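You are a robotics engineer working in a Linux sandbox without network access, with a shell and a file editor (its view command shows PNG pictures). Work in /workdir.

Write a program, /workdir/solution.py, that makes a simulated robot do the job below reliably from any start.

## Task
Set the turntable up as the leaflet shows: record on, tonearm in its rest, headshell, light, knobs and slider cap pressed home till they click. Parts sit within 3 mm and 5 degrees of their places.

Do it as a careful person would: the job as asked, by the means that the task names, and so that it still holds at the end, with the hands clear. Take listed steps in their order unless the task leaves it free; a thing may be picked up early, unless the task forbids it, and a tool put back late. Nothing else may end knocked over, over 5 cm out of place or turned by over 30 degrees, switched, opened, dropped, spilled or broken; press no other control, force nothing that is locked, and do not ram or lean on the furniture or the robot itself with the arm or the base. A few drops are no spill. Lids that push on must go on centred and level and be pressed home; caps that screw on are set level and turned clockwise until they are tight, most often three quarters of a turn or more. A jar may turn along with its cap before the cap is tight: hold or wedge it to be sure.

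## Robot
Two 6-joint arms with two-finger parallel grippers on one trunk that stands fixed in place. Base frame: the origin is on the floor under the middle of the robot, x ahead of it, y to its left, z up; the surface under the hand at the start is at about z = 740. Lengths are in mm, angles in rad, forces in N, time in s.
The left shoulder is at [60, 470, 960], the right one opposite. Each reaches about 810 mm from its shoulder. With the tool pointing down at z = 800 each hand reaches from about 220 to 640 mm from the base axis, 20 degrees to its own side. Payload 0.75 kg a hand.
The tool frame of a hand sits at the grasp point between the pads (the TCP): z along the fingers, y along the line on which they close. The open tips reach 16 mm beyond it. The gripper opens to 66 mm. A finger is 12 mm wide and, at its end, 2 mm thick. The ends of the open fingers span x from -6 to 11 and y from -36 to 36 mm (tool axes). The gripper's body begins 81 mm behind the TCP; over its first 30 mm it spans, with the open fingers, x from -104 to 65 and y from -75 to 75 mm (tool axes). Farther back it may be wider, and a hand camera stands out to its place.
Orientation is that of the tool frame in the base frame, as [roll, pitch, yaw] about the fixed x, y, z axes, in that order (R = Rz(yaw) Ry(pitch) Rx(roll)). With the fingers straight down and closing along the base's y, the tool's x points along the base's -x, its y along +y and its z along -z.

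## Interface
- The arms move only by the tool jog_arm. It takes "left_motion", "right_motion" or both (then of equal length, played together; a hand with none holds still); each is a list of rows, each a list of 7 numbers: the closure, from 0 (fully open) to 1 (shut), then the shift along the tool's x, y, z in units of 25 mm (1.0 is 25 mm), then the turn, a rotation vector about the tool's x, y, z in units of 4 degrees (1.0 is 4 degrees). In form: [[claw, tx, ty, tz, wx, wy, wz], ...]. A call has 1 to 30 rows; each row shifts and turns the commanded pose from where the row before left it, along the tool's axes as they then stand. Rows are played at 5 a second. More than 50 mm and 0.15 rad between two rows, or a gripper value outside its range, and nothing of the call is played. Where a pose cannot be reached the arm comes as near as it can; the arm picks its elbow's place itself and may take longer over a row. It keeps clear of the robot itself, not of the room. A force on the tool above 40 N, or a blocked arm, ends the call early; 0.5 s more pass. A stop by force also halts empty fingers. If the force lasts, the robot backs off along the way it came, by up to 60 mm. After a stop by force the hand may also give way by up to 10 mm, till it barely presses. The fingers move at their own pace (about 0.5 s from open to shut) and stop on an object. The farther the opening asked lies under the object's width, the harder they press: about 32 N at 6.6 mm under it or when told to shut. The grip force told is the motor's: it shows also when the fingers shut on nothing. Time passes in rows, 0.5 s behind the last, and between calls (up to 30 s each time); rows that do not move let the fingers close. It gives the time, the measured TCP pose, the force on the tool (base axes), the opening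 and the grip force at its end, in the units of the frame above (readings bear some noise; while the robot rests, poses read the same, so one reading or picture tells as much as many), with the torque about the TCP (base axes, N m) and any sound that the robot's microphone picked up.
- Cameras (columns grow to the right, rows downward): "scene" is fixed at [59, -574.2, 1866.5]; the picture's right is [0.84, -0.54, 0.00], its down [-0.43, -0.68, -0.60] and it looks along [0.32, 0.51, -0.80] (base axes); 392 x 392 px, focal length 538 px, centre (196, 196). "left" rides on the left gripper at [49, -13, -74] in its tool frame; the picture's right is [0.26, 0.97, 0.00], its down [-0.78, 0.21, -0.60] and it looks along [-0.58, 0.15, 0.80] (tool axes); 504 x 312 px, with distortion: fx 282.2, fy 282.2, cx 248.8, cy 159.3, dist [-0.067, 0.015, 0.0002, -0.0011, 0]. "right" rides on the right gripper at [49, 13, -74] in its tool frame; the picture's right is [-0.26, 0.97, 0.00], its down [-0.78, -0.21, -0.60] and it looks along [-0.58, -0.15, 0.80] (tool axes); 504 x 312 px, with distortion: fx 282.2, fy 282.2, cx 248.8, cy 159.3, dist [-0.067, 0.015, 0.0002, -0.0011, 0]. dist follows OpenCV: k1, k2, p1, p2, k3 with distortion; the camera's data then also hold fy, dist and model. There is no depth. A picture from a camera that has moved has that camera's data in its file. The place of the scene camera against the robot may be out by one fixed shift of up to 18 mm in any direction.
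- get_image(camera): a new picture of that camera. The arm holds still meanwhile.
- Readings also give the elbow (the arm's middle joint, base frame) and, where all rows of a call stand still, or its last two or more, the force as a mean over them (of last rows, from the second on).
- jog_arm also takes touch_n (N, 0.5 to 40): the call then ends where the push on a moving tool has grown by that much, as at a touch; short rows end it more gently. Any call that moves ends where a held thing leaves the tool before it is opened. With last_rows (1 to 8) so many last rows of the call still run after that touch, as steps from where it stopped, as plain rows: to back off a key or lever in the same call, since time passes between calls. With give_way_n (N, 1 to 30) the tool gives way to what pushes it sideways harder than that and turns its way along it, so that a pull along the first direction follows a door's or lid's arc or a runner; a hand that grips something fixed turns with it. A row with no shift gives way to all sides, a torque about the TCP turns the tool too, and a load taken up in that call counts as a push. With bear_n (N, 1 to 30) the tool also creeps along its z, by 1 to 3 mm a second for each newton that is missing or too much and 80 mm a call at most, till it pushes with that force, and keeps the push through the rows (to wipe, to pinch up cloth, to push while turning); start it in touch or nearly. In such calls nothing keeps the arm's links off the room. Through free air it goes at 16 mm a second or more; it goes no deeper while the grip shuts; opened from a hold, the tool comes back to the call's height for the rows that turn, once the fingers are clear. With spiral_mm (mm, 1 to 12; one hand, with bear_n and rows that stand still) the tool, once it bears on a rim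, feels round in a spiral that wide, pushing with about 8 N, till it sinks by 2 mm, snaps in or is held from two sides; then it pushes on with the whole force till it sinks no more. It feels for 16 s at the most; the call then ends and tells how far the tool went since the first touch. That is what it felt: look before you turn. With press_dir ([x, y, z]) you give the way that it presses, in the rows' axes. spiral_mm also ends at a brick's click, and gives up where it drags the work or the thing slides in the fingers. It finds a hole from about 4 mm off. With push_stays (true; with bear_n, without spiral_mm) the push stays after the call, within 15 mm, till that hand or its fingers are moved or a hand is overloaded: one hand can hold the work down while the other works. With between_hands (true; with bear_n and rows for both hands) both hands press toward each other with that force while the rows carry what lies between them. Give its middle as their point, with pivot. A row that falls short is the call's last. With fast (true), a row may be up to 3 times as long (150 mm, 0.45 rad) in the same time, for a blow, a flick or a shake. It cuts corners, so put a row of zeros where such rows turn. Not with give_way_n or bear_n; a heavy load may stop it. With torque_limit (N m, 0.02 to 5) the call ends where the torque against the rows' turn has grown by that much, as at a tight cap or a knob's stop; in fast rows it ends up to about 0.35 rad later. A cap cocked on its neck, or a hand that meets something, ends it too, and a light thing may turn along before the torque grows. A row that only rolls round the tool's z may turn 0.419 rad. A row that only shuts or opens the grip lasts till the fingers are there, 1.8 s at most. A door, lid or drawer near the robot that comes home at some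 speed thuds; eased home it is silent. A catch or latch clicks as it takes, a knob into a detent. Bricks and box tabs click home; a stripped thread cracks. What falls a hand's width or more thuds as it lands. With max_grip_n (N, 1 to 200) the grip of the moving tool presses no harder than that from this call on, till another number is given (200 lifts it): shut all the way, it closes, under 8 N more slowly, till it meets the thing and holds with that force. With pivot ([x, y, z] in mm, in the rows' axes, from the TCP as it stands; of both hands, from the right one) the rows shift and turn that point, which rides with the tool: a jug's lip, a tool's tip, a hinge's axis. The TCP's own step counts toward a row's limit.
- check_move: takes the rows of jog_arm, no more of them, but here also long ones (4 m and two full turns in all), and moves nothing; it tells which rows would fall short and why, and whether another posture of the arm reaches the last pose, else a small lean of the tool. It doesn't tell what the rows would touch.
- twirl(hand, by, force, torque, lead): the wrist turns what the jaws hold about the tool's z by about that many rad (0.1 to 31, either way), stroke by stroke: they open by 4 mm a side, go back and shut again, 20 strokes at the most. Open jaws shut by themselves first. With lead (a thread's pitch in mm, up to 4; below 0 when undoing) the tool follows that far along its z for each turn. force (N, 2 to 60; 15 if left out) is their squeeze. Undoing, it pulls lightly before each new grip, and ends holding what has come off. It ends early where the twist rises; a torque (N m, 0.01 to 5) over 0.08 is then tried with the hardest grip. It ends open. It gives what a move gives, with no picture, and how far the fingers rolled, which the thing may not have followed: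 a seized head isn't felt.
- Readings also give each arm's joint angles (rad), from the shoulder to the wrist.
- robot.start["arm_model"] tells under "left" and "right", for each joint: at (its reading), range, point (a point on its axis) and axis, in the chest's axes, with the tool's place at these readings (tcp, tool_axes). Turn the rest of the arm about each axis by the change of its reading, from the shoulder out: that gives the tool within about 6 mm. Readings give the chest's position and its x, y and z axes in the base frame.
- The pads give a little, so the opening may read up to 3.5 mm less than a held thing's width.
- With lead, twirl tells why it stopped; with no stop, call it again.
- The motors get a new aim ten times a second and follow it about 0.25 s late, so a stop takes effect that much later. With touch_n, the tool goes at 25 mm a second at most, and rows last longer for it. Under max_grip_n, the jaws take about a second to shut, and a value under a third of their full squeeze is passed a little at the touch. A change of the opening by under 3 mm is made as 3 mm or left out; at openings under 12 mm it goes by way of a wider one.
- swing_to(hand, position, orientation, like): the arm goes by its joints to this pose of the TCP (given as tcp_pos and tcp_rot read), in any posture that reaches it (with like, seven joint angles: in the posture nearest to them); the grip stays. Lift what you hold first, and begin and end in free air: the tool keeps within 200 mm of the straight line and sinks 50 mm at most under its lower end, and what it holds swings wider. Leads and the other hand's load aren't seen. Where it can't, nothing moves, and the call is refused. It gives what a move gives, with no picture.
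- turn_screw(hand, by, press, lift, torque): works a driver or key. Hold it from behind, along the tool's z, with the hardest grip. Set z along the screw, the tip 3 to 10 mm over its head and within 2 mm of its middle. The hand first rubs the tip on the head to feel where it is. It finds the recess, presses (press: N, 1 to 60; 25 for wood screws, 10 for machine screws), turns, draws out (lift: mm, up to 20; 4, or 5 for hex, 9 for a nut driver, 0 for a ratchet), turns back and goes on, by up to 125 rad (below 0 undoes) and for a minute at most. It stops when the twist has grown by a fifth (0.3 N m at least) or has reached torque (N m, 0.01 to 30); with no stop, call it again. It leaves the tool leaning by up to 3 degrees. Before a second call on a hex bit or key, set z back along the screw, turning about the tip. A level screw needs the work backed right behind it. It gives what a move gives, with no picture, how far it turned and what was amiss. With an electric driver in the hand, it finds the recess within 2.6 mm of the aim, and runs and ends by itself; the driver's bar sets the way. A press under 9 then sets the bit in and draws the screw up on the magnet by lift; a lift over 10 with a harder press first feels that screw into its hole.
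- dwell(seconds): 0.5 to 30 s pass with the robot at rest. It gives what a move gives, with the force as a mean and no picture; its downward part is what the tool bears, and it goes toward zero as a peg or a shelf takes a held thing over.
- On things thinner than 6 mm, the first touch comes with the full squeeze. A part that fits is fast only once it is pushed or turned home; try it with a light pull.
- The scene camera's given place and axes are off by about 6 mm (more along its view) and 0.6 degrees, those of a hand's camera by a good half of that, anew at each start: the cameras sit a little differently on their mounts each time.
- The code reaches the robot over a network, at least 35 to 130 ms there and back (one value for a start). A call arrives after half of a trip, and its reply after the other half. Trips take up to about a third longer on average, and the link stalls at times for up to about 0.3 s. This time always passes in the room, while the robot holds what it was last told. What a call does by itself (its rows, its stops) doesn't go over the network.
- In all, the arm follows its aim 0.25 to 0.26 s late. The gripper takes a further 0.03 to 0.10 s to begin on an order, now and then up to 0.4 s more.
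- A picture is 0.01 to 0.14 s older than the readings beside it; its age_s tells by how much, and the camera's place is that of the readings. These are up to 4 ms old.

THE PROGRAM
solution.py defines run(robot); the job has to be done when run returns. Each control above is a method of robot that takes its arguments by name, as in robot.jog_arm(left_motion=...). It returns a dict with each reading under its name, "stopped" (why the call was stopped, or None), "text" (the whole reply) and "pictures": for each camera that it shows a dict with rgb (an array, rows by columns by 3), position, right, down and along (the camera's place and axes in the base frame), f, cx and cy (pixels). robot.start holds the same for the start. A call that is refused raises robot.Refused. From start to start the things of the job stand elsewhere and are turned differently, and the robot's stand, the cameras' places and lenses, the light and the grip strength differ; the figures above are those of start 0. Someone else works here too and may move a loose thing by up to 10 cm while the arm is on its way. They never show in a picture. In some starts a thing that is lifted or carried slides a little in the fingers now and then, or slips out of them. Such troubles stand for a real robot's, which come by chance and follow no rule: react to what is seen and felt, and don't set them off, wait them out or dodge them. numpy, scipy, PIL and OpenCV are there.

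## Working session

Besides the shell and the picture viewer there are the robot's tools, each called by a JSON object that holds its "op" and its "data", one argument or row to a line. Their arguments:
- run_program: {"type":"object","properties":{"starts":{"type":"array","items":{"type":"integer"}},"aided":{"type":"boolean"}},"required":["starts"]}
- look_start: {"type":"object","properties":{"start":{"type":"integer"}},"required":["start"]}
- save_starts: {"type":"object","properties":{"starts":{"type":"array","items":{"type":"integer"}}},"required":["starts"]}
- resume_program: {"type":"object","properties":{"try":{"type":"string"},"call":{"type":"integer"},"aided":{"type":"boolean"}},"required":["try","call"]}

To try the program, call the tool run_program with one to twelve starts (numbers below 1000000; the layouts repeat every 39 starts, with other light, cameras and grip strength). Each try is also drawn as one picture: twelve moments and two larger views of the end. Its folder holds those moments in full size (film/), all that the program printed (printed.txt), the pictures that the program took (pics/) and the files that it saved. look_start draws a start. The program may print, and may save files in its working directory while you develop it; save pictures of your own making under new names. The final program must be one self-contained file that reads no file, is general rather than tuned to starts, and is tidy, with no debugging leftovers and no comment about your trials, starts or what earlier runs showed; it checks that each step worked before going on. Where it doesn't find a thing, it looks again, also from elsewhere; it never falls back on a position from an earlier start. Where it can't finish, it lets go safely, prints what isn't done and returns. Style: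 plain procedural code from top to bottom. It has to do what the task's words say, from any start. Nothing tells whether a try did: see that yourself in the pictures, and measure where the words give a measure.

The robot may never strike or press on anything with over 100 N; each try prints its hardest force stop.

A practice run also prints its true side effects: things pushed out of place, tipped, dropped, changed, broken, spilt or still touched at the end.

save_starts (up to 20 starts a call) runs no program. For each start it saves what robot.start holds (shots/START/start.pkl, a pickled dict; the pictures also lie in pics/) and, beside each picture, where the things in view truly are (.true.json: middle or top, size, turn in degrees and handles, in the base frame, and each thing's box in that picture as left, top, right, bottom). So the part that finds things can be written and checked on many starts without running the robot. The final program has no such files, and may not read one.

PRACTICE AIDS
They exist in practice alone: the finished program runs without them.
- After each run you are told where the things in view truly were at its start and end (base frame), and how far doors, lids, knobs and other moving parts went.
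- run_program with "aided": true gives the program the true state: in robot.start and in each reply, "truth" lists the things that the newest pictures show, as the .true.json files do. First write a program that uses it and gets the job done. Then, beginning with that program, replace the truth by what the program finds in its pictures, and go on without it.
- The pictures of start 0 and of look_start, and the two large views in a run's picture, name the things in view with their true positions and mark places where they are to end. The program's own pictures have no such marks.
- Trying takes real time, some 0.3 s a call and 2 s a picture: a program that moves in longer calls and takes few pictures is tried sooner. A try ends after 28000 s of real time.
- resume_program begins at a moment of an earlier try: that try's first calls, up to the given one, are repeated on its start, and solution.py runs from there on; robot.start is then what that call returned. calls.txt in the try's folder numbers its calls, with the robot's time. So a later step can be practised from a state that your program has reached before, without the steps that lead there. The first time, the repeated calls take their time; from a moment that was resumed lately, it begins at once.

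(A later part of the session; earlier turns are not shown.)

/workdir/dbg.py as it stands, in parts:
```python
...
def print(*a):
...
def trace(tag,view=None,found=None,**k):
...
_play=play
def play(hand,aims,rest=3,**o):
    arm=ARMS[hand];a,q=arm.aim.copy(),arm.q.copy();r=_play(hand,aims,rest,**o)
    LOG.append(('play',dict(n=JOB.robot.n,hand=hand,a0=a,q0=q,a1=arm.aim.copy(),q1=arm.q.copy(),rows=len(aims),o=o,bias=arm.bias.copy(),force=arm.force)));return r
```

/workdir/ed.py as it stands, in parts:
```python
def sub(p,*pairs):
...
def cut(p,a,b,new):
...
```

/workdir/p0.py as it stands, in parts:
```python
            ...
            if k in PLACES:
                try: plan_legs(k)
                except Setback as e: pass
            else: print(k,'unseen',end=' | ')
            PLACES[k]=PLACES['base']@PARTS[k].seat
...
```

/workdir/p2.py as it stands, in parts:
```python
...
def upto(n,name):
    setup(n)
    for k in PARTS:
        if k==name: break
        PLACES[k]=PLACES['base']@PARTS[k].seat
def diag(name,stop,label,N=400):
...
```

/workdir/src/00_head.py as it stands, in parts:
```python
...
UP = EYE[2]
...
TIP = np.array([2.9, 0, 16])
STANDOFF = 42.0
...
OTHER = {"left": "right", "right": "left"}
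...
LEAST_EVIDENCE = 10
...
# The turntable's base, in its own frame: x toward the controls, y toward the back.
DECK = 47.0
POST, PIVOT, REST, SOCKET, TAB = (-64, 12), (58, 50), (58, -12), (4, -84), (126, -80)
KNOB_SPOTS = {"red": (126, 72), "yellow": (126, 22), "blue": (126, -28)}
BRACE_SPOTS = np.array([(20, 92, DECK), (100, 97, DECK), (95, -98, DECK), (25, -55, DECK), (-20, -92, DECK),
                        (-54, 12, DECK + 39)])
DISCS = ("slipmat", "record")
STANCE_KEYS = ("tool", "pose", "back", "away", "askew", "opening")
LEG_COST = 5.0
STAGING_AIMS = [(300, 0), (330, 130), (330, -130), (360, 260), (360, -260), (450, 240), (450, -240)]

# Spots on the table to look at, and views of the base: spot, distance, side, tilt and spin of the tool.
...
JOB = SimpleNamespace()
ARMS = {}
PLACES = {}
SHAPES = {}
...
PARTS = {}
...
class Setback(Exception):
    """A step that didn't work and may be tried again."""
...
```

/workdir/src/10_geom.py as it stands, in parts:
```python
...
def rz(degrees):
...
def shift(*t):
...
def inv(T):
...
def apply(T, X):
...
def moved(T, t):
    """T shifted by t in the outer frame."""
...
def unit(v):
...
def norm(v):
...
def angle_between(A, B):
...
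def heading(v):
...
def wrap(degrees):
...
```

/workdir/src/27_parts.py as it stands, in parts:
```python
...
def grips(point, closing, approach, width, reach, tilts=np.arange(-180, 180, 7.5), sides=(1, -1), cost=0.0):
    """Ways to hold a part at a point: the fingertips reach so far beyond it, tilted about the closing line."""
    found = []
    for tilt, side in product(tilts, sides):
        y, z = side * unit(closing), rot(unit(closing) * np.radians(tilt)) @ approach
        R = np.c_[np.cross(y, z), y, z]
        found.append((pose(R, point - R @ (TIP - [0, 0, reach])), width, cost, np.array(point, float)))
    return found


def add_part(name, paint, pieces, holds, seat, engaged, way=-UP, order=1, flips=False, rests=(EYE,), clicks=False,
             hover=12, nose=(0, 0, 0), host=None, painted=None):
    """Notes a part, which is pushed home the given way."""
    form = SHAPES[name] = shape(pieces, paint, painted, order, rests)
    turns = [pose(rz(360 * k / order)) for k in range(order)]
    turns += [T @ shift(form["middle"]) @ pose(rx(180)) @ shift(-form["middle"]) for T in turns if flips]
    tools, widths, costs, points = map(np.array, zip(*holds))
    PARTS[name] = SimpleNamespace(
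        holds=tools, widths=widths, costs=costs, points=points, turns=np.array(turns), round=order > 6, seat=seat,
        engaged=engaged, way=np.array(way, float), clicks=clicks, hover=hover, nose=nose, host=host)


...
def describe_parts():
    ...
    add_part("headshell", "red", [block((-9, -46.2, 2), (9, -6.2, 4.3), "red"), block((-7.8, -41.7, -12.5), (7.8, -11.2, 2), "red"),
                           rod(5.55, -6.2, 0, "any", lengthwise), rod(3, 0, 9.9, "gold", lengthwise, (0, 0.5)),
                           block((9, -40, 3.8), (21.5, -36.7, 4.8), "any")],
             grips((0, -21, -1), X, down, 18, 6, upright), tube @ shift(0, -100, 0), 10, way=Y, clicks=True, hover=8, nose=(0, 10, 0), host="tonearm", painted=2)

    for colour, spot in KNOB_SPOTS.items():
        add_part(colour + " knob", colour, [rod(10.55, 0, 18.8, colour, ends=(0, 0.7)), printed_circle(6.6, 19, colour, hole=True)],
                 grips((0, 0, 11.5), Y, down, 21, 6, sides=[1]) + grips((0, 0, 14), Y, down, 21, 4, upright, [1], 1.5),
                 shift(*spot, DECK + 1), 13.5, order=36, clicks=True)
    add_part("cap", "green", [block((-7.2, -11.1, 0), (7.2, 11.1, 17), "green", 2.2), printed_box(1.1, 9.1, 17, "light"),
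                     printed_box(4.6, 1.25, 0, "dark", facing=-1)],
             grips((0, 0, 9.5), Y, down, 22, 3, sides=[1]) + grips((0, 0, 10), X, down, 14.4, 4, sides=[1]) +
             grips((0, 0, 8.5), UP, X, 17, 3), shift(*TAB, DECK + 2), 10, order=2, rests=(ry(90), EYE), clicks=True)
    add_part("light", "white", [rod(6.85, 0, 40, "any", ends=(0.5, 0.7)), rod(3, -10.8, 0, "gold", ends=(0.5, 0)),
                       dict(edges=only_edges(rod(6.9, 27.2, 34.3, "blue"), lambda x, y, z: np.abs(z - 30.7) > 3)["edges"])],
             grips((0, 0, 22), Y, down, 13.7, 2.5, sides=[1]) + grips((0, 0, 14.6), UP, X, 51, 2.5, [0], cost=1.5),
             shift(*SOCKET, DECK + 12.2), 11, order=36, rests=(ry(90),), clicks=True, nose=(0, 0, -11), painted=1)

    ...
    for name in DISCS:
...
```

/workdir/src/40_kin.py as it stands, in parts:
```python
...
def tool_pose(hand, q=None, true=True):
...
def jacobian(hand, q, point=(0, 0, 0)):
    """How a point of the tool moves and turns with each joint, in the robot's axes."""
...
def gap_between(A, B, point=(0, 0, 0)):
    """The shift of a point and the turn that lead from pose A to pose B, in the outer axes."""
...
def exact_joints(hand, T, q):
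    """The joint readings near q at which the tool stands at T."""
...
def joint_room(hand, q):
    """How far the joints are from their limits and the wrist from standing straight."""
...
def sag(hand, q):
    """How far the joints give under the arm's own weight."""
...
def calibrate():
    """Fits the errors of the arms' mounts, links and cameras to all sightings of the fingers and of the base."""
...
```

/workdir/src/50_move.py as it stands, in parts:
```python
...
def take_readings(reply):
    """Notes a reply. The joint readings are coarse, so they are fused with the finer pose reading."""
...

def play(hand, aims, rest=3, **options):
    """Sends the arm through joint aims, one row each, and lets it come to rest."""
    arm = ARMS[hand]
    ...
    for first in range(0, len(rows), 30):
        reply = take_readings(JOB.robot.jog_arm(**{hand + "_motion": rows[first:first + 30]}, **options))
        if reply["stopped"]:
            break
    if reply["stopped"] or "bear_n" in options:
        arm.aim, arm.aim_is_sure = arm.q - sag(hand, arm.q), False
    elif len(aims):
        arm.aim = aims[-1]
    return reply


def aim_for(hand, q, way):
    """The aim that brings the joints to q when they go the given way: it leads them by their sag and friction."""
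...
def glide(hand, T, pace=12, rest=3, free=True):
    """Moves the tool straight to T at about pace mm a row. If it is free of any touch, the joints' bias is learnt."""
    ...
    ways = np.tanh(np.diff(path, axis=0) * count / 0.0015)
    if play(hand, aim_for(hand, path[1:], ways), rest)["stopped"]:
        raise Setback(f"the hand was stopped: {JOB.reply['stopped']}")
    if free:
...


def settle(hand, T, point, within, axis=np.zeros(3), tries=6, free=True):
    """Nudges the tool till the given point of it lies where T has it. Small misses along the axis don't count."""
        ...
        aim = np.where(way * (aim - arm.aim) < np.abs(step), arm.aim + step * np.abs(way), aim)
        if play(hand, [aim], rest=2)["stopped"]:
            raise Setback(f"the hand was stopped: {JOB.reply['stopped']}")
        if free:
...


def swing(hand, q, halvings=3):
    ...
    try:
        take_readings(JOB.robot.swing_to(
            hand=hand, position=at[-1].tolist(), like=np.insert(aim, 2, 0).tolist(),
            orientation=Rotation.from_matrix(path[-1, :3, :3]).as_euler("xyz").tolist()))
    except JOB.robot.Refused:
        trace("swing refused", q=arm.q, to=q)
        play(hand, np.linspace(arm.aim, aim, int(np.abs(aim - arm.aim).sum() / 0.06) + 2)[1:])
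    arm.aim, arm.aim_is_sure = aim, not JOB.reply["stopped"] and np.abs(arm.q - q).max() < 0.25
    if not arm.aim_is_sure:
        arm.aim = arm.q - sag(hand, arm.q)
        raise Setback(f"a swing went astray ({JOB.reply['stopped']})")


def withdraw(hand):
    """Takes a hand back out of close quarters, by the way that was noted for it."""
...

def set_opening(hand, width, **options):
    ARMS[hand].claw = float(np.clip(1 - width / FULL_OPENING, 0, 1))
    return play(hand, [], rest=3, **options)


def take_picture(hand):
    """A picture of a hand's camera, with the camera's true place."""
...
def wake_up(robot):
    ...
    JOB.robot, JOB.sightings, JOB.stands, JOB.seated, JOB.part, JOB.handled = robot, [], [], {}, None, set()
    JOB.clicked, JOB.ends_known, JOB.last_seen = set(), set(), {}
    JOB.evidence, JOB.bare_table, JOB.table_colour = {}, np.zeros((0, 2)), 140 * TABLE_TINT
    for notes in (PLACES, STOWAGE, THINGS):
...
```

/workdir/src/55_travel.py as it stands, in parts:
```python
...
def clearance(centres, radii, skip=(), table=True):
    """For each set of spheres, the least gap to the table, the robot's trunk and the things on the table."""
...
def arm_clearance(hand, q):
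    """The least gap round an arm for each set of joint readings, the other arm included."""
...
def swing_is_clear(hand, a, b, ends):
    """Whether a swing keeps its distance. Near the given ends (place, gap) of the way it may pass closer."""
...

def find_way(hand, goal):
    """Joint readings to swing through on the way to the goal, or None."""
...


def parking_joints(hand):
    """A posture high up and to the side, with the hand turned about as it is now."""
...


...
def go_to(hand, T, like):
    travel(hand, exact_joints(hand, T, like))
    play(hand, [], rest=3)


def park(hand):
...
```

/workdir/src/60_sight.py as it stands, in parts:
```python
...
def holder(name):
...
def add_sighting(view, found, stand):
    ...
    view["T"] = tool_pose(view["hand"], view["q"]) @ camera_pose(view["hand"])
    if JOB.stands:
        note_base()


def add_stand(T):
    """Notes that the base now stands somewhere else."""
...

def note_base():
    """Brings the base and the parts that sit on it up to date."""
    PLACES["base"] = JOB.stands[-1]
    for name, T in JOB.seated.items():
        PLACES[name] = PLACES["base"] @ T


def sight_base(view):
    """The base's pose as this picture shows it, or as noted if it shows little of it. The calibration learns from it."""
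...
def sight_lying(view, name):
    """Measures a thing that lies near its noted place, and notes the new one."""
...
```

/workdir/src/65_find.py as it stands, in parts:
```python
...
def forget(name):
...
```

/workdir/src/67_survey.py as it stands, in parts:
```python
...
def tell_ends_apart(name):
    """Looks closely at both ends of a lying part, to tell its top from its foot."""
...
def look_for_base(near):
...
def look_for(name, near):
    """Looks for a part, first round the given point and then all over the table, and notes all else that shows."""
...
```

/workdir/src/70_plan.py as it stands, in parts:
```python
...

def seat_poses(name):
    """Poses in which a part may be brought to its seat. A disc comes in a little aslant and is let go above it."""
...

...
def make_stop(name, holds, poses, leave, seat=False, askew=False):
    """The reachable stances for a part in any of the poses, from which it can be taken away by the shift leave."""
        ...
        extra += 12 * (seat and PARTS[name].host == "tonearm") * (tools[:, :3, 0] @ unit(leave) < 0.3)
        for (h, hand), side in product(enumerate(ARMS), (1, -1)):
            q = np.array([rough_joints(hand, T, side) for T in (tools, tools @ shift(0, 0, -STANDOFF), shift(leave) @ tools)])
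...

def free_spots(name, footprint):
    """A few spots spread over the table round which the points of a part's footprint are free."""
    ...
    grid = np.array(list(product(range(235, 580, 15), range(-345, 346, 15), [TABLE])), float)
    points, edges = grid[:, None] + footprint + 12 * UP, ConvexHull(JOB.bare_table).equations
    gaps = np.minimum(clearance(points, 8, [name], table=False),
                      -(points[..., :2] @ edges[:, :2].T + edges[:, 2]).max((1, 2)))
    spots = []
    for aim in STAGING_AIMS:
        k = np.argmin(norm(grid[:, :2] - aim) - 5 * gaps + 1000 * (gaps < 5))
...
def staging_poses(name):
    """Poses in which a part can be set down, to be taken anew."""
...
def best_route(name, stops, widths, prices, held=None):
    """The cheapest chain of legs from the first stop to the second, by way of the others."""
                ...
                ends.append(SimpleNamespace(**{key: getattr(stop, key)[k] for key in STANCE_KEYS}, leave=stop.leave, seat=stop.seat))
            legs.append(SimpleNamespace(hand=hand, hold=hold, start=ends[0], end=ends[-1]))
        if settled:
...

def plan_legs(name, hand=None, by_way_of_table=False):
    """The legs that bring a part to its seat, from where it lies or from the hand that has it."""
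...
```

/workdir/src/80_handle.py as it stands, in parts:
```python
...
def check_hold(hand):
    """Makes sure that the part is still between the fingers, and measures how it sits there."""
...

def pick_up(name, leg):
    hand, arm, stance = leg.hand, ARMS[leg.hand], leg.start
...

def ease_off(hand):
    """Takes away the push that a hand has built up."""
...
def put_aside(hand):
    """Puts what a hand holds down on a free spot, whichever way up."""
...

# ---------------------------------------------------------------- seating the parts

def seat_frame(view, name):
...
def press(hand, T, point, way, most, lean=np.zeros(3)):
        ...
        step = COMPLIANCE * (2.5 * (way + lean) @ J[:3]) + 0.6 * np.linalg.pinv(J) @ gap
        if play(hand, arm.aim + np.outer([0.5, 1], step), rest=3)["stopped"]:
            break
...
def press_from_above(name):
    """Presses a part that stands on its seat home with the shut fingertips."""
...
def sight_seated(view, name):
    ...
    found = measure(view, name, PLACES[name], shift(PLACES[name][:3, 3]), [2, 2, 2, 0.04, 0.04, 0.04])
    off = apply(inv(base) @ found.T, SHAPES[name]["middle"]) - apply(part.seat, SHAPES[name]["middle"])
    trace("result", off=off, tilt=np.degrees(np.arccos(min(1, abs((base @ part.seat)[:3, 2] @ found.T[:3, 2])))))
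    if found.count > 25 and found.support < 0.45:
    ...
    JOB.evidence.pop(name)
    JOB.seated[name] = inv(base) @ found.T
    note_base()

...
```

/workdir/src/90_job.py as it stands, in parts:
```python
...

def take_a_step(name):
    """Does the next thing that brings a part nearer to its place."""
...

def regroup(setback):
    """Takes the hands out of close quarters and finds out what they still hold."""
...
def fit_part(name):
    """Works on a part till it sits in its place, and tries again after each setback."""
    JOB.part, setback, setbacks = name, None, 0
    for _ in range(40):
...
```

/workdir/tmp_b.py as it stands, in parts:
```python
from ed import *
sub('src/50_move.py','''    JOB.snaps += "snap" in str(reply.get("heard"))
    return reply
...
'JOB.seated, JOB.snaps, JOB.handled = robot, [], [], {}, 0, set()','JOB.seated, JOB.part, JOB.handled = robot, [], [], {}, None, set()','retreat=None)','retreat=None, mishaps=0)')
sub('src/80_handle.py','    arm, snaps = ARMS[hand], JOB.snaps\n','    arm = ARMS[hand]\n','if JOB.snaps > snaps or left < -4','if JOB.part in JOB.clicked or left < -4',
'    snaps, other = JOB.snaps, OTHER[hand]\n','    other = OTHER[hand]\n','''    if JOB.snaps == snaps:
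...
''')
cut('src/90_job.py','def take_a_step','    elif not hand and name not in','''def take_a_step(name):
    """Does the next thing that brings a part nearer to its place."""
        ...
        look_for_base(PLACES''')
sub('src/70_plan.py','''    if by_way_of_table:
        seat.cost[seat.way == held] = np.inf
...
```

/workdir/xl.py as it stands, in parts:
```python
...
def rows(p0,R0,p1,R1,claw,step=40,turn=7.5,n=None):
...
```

```bash
cd /workdir; cat > /tmp/e.py <<'EOF'
from ed import *
sub('src/00_head.py','DECK = 47.0','DECK = 45.5',
'''BRACE_SPOTS =''','''BARE_POSTS = {"light": (SOCKET, 17.9), "tonearm": (PIVOT, 34),
              **{colour + " knob": (spot, 5.9) for colour, spot in KNOB_SPOTS.items()}}
BRACE_SPOTS =''','LEG_COST = 5.0\n','LEG_COST = 5.0\nAWKWARD_COST = 19.0\n')
sub('src/27_parts.py','shift(*spot, DECK + 1), 13.5,','shift(*spot, DECK + 2.5), 12,','shift(*TAB, DECK + 2), 10,','shift(*TAB, DECK + 2.5), 9.5,')
sub('src/50_move.py','''        reply = take_readings(JOB.robot.jog_arm(**{hand + "_motion": rows[first:first + 30]}, **options))
        if reply["stopped"]:
            break
    if reply["stopped"] or "bear_n" in options:
        arm.aim, arm.aim_is_sure = arm.q - sag(hand, arm.q), False
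''','''        try:
            reply = take_readings(JOB.robot.jog_arm(**{hand + "_motion": rows[first:first + 30]}))
        except JOB.robot.Refused as refusal:
            reply = dict(stopped=str(refusal))
        if reply["stopped"]:
            break
    if reply["stopped"]:
        arm.aim, arm.aim_is_sure = arm.q - sag(hand, arm.q), False
''','''def play(hand, aims, rest=3, **options):
    """Sends the arm through joint aims, one row each, and lets it come to rest."""''','''def play(hand, aims, rest=3):
    """Sends the arm through joint aims, one row each, and lets it come to rest. Tells why it was stopped, if it was."""''',
'''        arm.aim = aims[-1]
    return reply
''','''        arm.aim = aims[-1]
    return reply["stopped"]
''',
'''    if play(hand, aim_for(hand, path[1:], ways), rest)["stopped"]:
        raise Setback(f"the hand was stopped: {JOB.reply['stopped']}")''','''    if play(hand, aim_for(hand, path[1:], ways), rest):
        raise Setback("the hand was stopped")''',
'''        if play(hand, [aim], rest=2)["stopped"]:
            raise Setback(f"the hand was stopped: {JOB.reply['stopped']}")''','''        if play(hand, [aim], rest=2):
            raise Setback("the hand was stopped")''',
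'''        take_readings(JOB.robot.swing_to(
            hand=hand, position=at[-1].tolist(), like=np.insert(aim, 2, 0).tolist(),
            orientation=Rotation.from_matrix(path[-1, :3, :3]).as_euler("xyz").tolist()))
''','''        stopped = take_readings(JOB.robot.swing_to(
            hand=hand, position=at[-1].tolist(), like=np.insert(aim, 2, 0).tolist(),
            orientation=Rotation.from_matrix(path[-1, :3, :3]).as_euler("xyz").tolist()))["stopped"]
''','''        play(hand, np.linspace(arm.aim, aim, int(np.abs(aim - arm.aim).sum() / 0.06) + 2)[1:])
    arm.aim, arm.aim_is_sure = aim, not JOB.reply["stopped"] and''','''        stopped = play(hand, np.linspace(arm.aim, aim, int(np.abs(aim - arm.aim).sum() / 0.06) + 2)[1:])
    arm.aim, arm.aim_is_sure = aim, not stopped and''','''Setback(f"a swing went astray ({JOB.reply['stopped']})")''','''Setback("a swing went astray")''',
'''def set_opening(hand, width, **options):''','''def set_opening(hand, width):''','''    return play(hand, [], rest=3, **options)''','''    play(hand, [], rest=3)''',
'''    JOB.clicked, JOB.ends_known, JOB.last_seen = set(), set(), {}
''','''    JOB.clicked, JOB.ends_known, JOB.last_seen, JOB.failed_turns, JOB.towed = set(), set(), {}, [], np.zeros(3)
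''')
cut('src/55_travel.py','def find_way(','def parking_joints(','''def raised(hand, q):
    """Postures above the given one, the lowest first."""
    T = tool_pose(hand, q)
    for size in (0.12, 0.25, 0.45, 0.7):
        yield from (q + size * np.array([0, -1, elbow, 0, 0, 0]) for elbow in (0.5, 0, 1))
        yield from (exact_joints(hand, moved(T, size * np.array([ahead, 0, 400])), q) for ahead in (0, 200))


def find_way(hand, goal):
    """Joint readings to swing through on the way to the goal, or None."""
    start = ARMS[hand].q
    pair = np.array([start, goal])
    ends = list(zip(tool_pose(hand, pair)[:, :3, 3], arm_clearance(hand, pair)))
    known = {}

    def is_clear(a, b):
        key = a.tobytes(), b.tobytes()
        if key not in known:
            known[key] = (b is goal or joint_room(hand, b) > 0.03) and swing_is_clear(hand, a, b, ends)
        return known[key]

    if is_clear(start, goal):
        return [goal]
    firsts, middles, lasts = (list(raised(hand, q)) for q in (start, pair.mean(0), goal))
    ways = [[q] for trio in zip(middles, lasts, firsts) for q in trio]
    firsts = list(islice((q for q in firsts[::-1] if is_clear(start, q)), 6))[::-1] + [start]
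    lasts = list(islice((q for q in lasts[::-1] if joint_room(hand, q) > 0.03 and is_clear(q, goal)), 6))[::-1]
    ways += [list(two) for two in product(firsts, lasts)]
    rng = np.random.default_rng(len(JOB.failed_turns))
    ways += [[firsts[rng.integers(len(firsts))], middles[10] + rng.normal(0, 0.4, 6), lasts[rng.integers(len(lasts))]]
             for _ in range(60 * bool(lasts))]
    for way in ways:
        stops = [start, *way, goal]
        if all(is_clear(a, b) for a, b in zip(stops, stops[1:])):
            return stops[1:]
    return None


''')
sub('src/70_plan.py',
'''        for (h, hand), side in''','''        extra += sum(2.0 * ((tools[:, :3, :3] * R).sum((1, 2)) > 2.93) for R in JOB.failed_turns)
        for (h, hand), side in''',
'''def free_spots(name, footprint):''','''def table_room(points, skip):
    """For each set of points just above the table, the least gap to the table's edge and to the things on it."""
    edges = ConvexHull(JOB.bare_table).equations
    return np.minimum(clearance(points, 8, skip, table=False),
                      -(points[..., :2] @ edges[:, :2].T + edges[:, 2]).max((1, 2)))


def free_spots(name, footprint):''',
'''    points, edges = grid[:, None] + footprint + 12 * UP, ConvexHull(JOB.bare_table).equations
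    gaps = np.minimum(clearance(points, 8, [name], table=False),
                      -(points[..., :2] @ edges[:, :2].T + edges[:, 2]).max((1, 2)))
    spots = []
''','''    gaps, spots = table_room(grid[:, None] + footprint + 12 * UP, [name]), []
''')
cut('src/70_plan.py','def plan_legs(',None,'''def plan_legs(name):
    """The cost and the legs of bringing a part to its seat, from where it lies or from the hand that has it."""
    part, hand, lift = PARTS[name], holder(name), UP * (42 if name in DISCS else 22)
    holds, widths, prices, held = part.holds, part.widths, part.costs, None
    if hand:
        holds, widths, prices = np.r_[holds, [inv(ARMS[hand].hold)]], np.r_[widths, ARMS[hand].width + 2], np.r_[prices, 0]
        held = (list(ARMS).index(hand) + 1) * len(holds) - 1
    out_of_seat = PLACES["base"][:3, :3] @ part.way * -(part.engaged + part.hover)
    seat = make_stop(name, holds, seat_poses(name), out_of_seat, seat=True)
    seat.cost[seat.way == held] += 100 * bool(hand and ARMS[hand].mishaps > 1)
    start = np.zeros((0, 4, 4)) if hand else PLACES[name] @ part.turns
    leave = out_of_seat if not hand and norm(off_seat(name, PLACES[name], PLACES["base"])) < part.engaged else lift
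    stops = [make_stop(name, holds, start, leave), seat]
    cost, legs = best_route(name, stops, widths, prices, held)
    if cost > 2 * LEG_COST + 3:
        stops[0] = make_stop(name, holds, start, leave, askew=True)
        stops += [make_stop(name, holds, T @ part.turns, lift) for T in staging_poses(name)]
        for stop in stops[2:] if hand else ():
            stop.cost[(stop.way % len(holds) == len(holds) - 1) & (stop.way != held)] = np.inf
        cost, legs = best_route(name, stops, widths, prices, held)
    trace("plan", name=name, cost=cost, legs=legs)
    return cost, legs


def plan_towing(way):
    """The best leg for sliding the base by a shift, held by one of its bare posts, or None."""
    base, holds = PLACES["base"], []
    for name, (spot, width) in BARE_POSTS.items():
        lever = norm(np.cross(base[:3, :3] @ (*spot, 0), unit(way)))
        for turn in range(0, 360, 15) if name not in JOB.seated else ():
            holds += grips((*spot, DECK + 8), rz(turn)[0], -UP, width, 4, np.arange(-60, 61, 10), [1], lever / 20)
    tools, widths, prices = map(np.array, zip(*holds))
    stop = make_stop("base", tools, base[None], way)
    stop.leave = np.zeros(3)
    stop.cost[np.array([bool(arm.held) for arm in ARMS.values()])[stop.way // len(tools)]] = np.inf
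    return next(iter(best_route(None, [stop, stop], widths, prices)[1]), None)


def plan_room(name, cost):
    """A small shift of the base that makes a part much easier to fit, and the leg for it, or None."""
    base, best, least = PLACES["base"], None, cost - 6
    footprint = apply(base, list(product(range(-160, 161, 10), range(-110, 111, 10), [12])))
    for turn in range(0, 360, 45):
        for way in (rz(turn) @ (size, 0, 0) - JOB.towed for size in (42, 28)):
            if norm(way) > 15 and table_room((footprint + way)[None], ["base", name][:1] + [*JOB.seated])[0] > 0:
                note_base(moved(base, way))
                cost = plan_legs(name)[0]
                note_base(base)
                leg = plan_towing(way) if cost < least else None
                if leg and cost + leg.start.cost / 2 < least:
                    best, least = (way, leg), cost + leg.start.cost / 2
                break
    return best


''')
sub('src/70_plan.py','["base", name][:1] + [*JOB.seated]','["base", *JOB.seated]',
'''            legs.append(SimpleNamespace(hand=hand, hold=hold, start''','''            legs.append(SimpleNamespace(hand=hand, width=widths[hold], start''',
'''def seat_poses(name):''','''def off_seat(name, T, base):
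    """How far the middle of a part at T is from its place, in the base's frame."""
    return apply(inv(base) @ T, SHAPES[name]["middle"]) - apply(PARTS[name].seat, SHAPES[name]["middle"])


def seat_poses(name):''')
sub('src/00_head.py','STANCE_KEYS = ("tool",','STANCE_KEYS = ("cost", "tool",')
sub('src/27_parts.py',''', width, cost, np.array(point, float)))''',''', width, cost))''','tools, widths, costs, points = map','tools, widths, costs = map','costs=costs, points=points, turns','costs=costs, turns')
sub('src/60_sight.py','''def note_base():
    """Brings the base and the parts that sit on it up to date."""
    PLACES["base"] = JOB.stands[-1]
    for name, T in JOB.seated.items():
        PLACES[name] = PLACES["base"] @ T
''','''def note_base(base):
    """Notes where the base and the parts that sit on it are."""
    PLACES["base"] = base
    for name, T in JOB.seated.items():
        PLACES[name] = base @ T
''','''    if JOB.stands:
        note_base()''','''    if JOB.stands:
        note_base(JOB.stands[-1])''')
cut('src/80_handle.py','def pick_up(','def ease_off(','''def reach_for(leg):
    """Takes an open hand to just short of the start of a leg, and gives its picture from there."""
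    park(OTHER[leg.hand])
    set_opening(leg.hand, leg.start.opening)
    go_to(leg.hand, leg.start.tool @ shift(0, 0, -STANDOFF), leg.start.back)
    return take_picture(leg.hand)


def take_hold(name, leg):
    """Shuts the fingers on a thing at its noted place."""
    hand, arm, stance = leg.hand, ARMS[leg.hand], leg.start
    T = PLACES[name] @ inv(stance.pose) @ stance.tool
    if norm(T[:3, 3] - stance.tool[:3, 3]) > 12 or angle_between(T, stance.tool) > 15:
        raise Setback(f"the {name} has been moved")
    arm.retreat = T @ shift(0, 0, -STANDOFF)
    glide(hand, T @ shift(0, 0, -16), pace=8)
    settle(hand, T @ shift(0, 0, -16), TIP, 1.8, T[:3, 2])
    glide(hand, T, pace=5)
    if gap_between(tool_pose(hand), T, TIP)[:3] @ T[:3, 2] > 5:
        raise Setback(f"the fingers met something on the way to the {name}")
    settle(hand, T, TIP, 1.3)
    trace("settled", miss=gap_between(tool_pose(hand), T, TIP))
    set_opening(hand, 0)
    trace("shut", width=arm.width, wanted=leg.width, miss=gap_between(tool_pose(hand), T, TIP))
    if abs(arm.width + 1.5 - leg.width) > 4.5:
        set_opening(hand, stance.opening)
        raise Setback(f"the fingers didn't shut on the {name} as they should")


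def pick_up(name, leg):
    hand, arm, view = leg.hand, ARMS[leg.hand], reach_for(leg)
    PLACES[name] = leg.start.pose
    sight_lying(view, name)
    take_hold(name, leg)
    arm.held, arm.hold, arm.retreat = name, inv(tool_pose(hand)) @ PLACES[name], moved(tool_pose(hand), leg.start.leave)
    forget(name)
    JOB.handled.add(name)
    arm.mishaps = 0
    withdraw(hand)
    check_hold(hand)


''')
sub('src/80_handle.py','''        if play(hand, arm.aim + np.outer([0.5, 1], step), rest=3)["stopped"]:''','''        if play(hand, arm.aim + np.outer([0.5, 1], step), rest=3):''',
'''    off = apply(inv(base) @ found.T, SHAPES[name]["middle"]) - apply(part.seat, SHAPES[name]["middle"])
''','''    off = off_seat(name, found.T, base)
''','''    JOB.seated[name] = inv(base) @ found.T
    note_base()''','''    JOB.seated[name] = inv(base) @ found.T
    note_base(PLACES["base"])''',
'''# ---------------------------------------------------------------- seating the parts
''','''def tow_base(way, leg):
    """Takes the base by a post and slides it by a shift."""
    hand, arm = leg.hand, ARMS[leg.hand]
    sight_base(reach_for(leg))
    take_hold("base", leg)
    start, base = tool_pose(hand), PLACES["base"]
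    for _ in range(30):
        gap = gap_between(tool_pose(hand), moved(start, way), TIP)
        step = np.linalg.pinv(jacobian(hand, arm.q, TIP)) @ gap * min(0.6, 6 / norm(gap[:3]))
        trace("tow", miss=gap, force=arm.force)
        if gap[:3] @ unit(way) < 2 or play(hand, arm.aim + np.outer([0.5, 1], step), rest=2):
            break
    ease_off(hand)
    set_opening(hand, leg.start.opening)
    add_stand(moved(base, gap_between(start, tool_pose(hand), TIP)[:3]))
    calibrate()
    note_base(JOB.stands[-1])
    arm.retreat = tool_pose(hand) @ shift(0, 0, -STANDOFF)
    withdraw(hand)
    look_for_base(PLACES["base"][:3, 3])
    JOB.towed = JOB.towed + PLACES["base"][:3, 3] - base[:3, 3]
    trace("towed", way=way, by=JOB.towed, turn=wrap(heading(PLACES["base"][:3, 0]) - heading(base[:3, 0])))


# ---------------------------------------------------------------- seating the parts
''')
cut('src/90_job.py','def take_a_step(','def regroup(','''def carry_on(name):
    """Makes room for a part if it needs that, or else takes it on the next leg of its way."""
    hand, (cost, legs) = holder(name), plan_legs(name)
    room = plan_room(name, cost) if not legs or cost > AWKWARD_COST and not hand else None
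    if room:
        tow_base(*room)
    elif legs:
        leg = legs[0]
        JOB.failed_turns.append((leg.end if hand else leg.start).tool[:3, :3])
        (pick_up if not hand else set_down if not leg.end.seat else lay_disc if name in DISCS else seat_part)(name, leg)
        JOB.failed_turns.pop()
    elif hand:
        put_aside(hand)
    else:
        raise Setback(f"there is no way to bring the {name} to its place")


def take_a_step(name):
    """Does the next thing that brings a part nearer to its place."""
    if name in JOB.seated:
        press_from_above(name)
        if name not in JOB.clicked:
            JOB.evidence[name] = LEAST_EVIDENCE
            del JOB.seated[name]
            raise Setback(f"the {name} didn't click")
        JOB.seated[name] = PARTS[name].seat
        note_base(PLACES["base"])
    elif name not in PLACES and not holder(name):
        look_for(name, JOB.last_seen.get(name, PLACES["base"])[:3, 3])
    elif name in ("cap", "light") and name in PLACES and name not in JOB.ends_known:
        tell_ends_apart(name)
    else:
        carry_on(name)


''')
sub('src/90_job.py','JOB.part, setback, setbacks = name, None, 0','JOB.part, JOB.failed_turns, setback, setbacks = name, [], None, 0')
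sub('dbg.py','''def play(hand,aims,rest=3,**o):
    arm=ARMS[hand];a,q=arm.aim.copy(),arm.q.copy();r=_play(hand,aims,rest,**o)''','''def play(hand,aims,rest=3,**o):
    arm=ARMS[hand];a,q=arm.aim.copy(),arm.q.copy();r=_play(hand,aims,rest)''')
sub('p0.py','''                try: plan_legs(k)
                except Setback as e: pass
''','''                plan_legs(k)
''','''            PLACES[k]=PLACES['base']@PARTS[k].seat''','''            PLACES[k]=PLACES['base']@PARTS[k].seat;JOB.seated[k]=PARTS[k].seat''')
sub('p2.py','''        PLACES[k]=PLACES['base']@PARTS[k].seat''','''        PLACES[k]=PLACES['base']@PARTS[k].seat;JOB.seated[k]=PARTS[k].seat''')
EOF
python /tmp/e.py; ./mk.sh; cat > p3.py <<'EOF'
from p2 import *
ALL=['hub','platter','slipmat','adapter','record','tonearm','counterweight','headshell','red knob','yellow knob','blue knob','cap','light']
for a in sys.argv[1:]:
    n,name=a.split(':');name=[k for k in ALL if k.startswith(name)][0]
    upto(int(n),name);t0=time.time();c=plan_legs(name)[0];r=plan_room(name,c)
    if r:
        way,l=r;at=apply(inv(PLACES['base'])@l.start.tool,TIP).round();note_base(moved(PLACES['base'],way))
        print(a,'%.0f'%c,way,l.hand,at,'lean %.0f cost %.1f'%(np.degrees(np.arccos(-l.start.tool[2,2])),l.start.cost),'-> %.0f'%plan_legs(name)[0],'%.0fs'%(time.time()-t0),flush=True)
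    else: print(a,c,None,flush=True)
EOF
(python p3.py 0:light 27:light 24:cap 19:light > o1.txt 2>&1 &); python p3.py 25:slip 10:coun 26:coun 30:coun 35:coun 11:coun 38:coun 14:head 5:head; sleep 60; cat o1.txt
```

```text
25:slip inf [29.7 29.7  0. ] left [126. -28.  50.] lean 0 cost 0.6 -> 8 10s
10:coun inf [-29.7 -29.7   0. ] left [  4. -83.  50.] lean 10 cost 1.2 -> 9 18s
26:coun inf [-29.7 -29.7   0. ] left [  5. -83.  50.] lean 30 cost 2.0 -> 9 4s
30:coun inf [-29.7 -29.7   0. ] right [  3. -83.  50.] lean 20 cost 1.6 -> 8 4s
35:coun inf [ -0. -42.   0.] right [125. -27.  50.] lean 20 cost 1.5 -> 11 2s
11:coun 20.35434606511948 None
38:coun 20 [-29.7 -29.7   0. ] left [  4. -84.  50.] lean 0 cost 0.7 -> 10 23s
14:head 22 [ -0. -42.   0.] left [126.  22.  50.] lean 10 cost 1.1 -> 8 11s
5:head 27 [-29.7  29.7   0. ] left [126.  72.  50.] lean 0 cost 0.7 -> 13 7s
0:light inf [-42.   0.   0.] left [  4. -84.  49.] lean 0 cost 0.8 -> 16 37s
27:light inf [-29.7  29.7   0. ] right [  4. -84.  50.] lean 0 cost 0.7 -> 17 88s
24:cap inf [-42.   0.   0.] right [  4. -84.  50.] lean 10 cost 1.0 -> 16 27s
```

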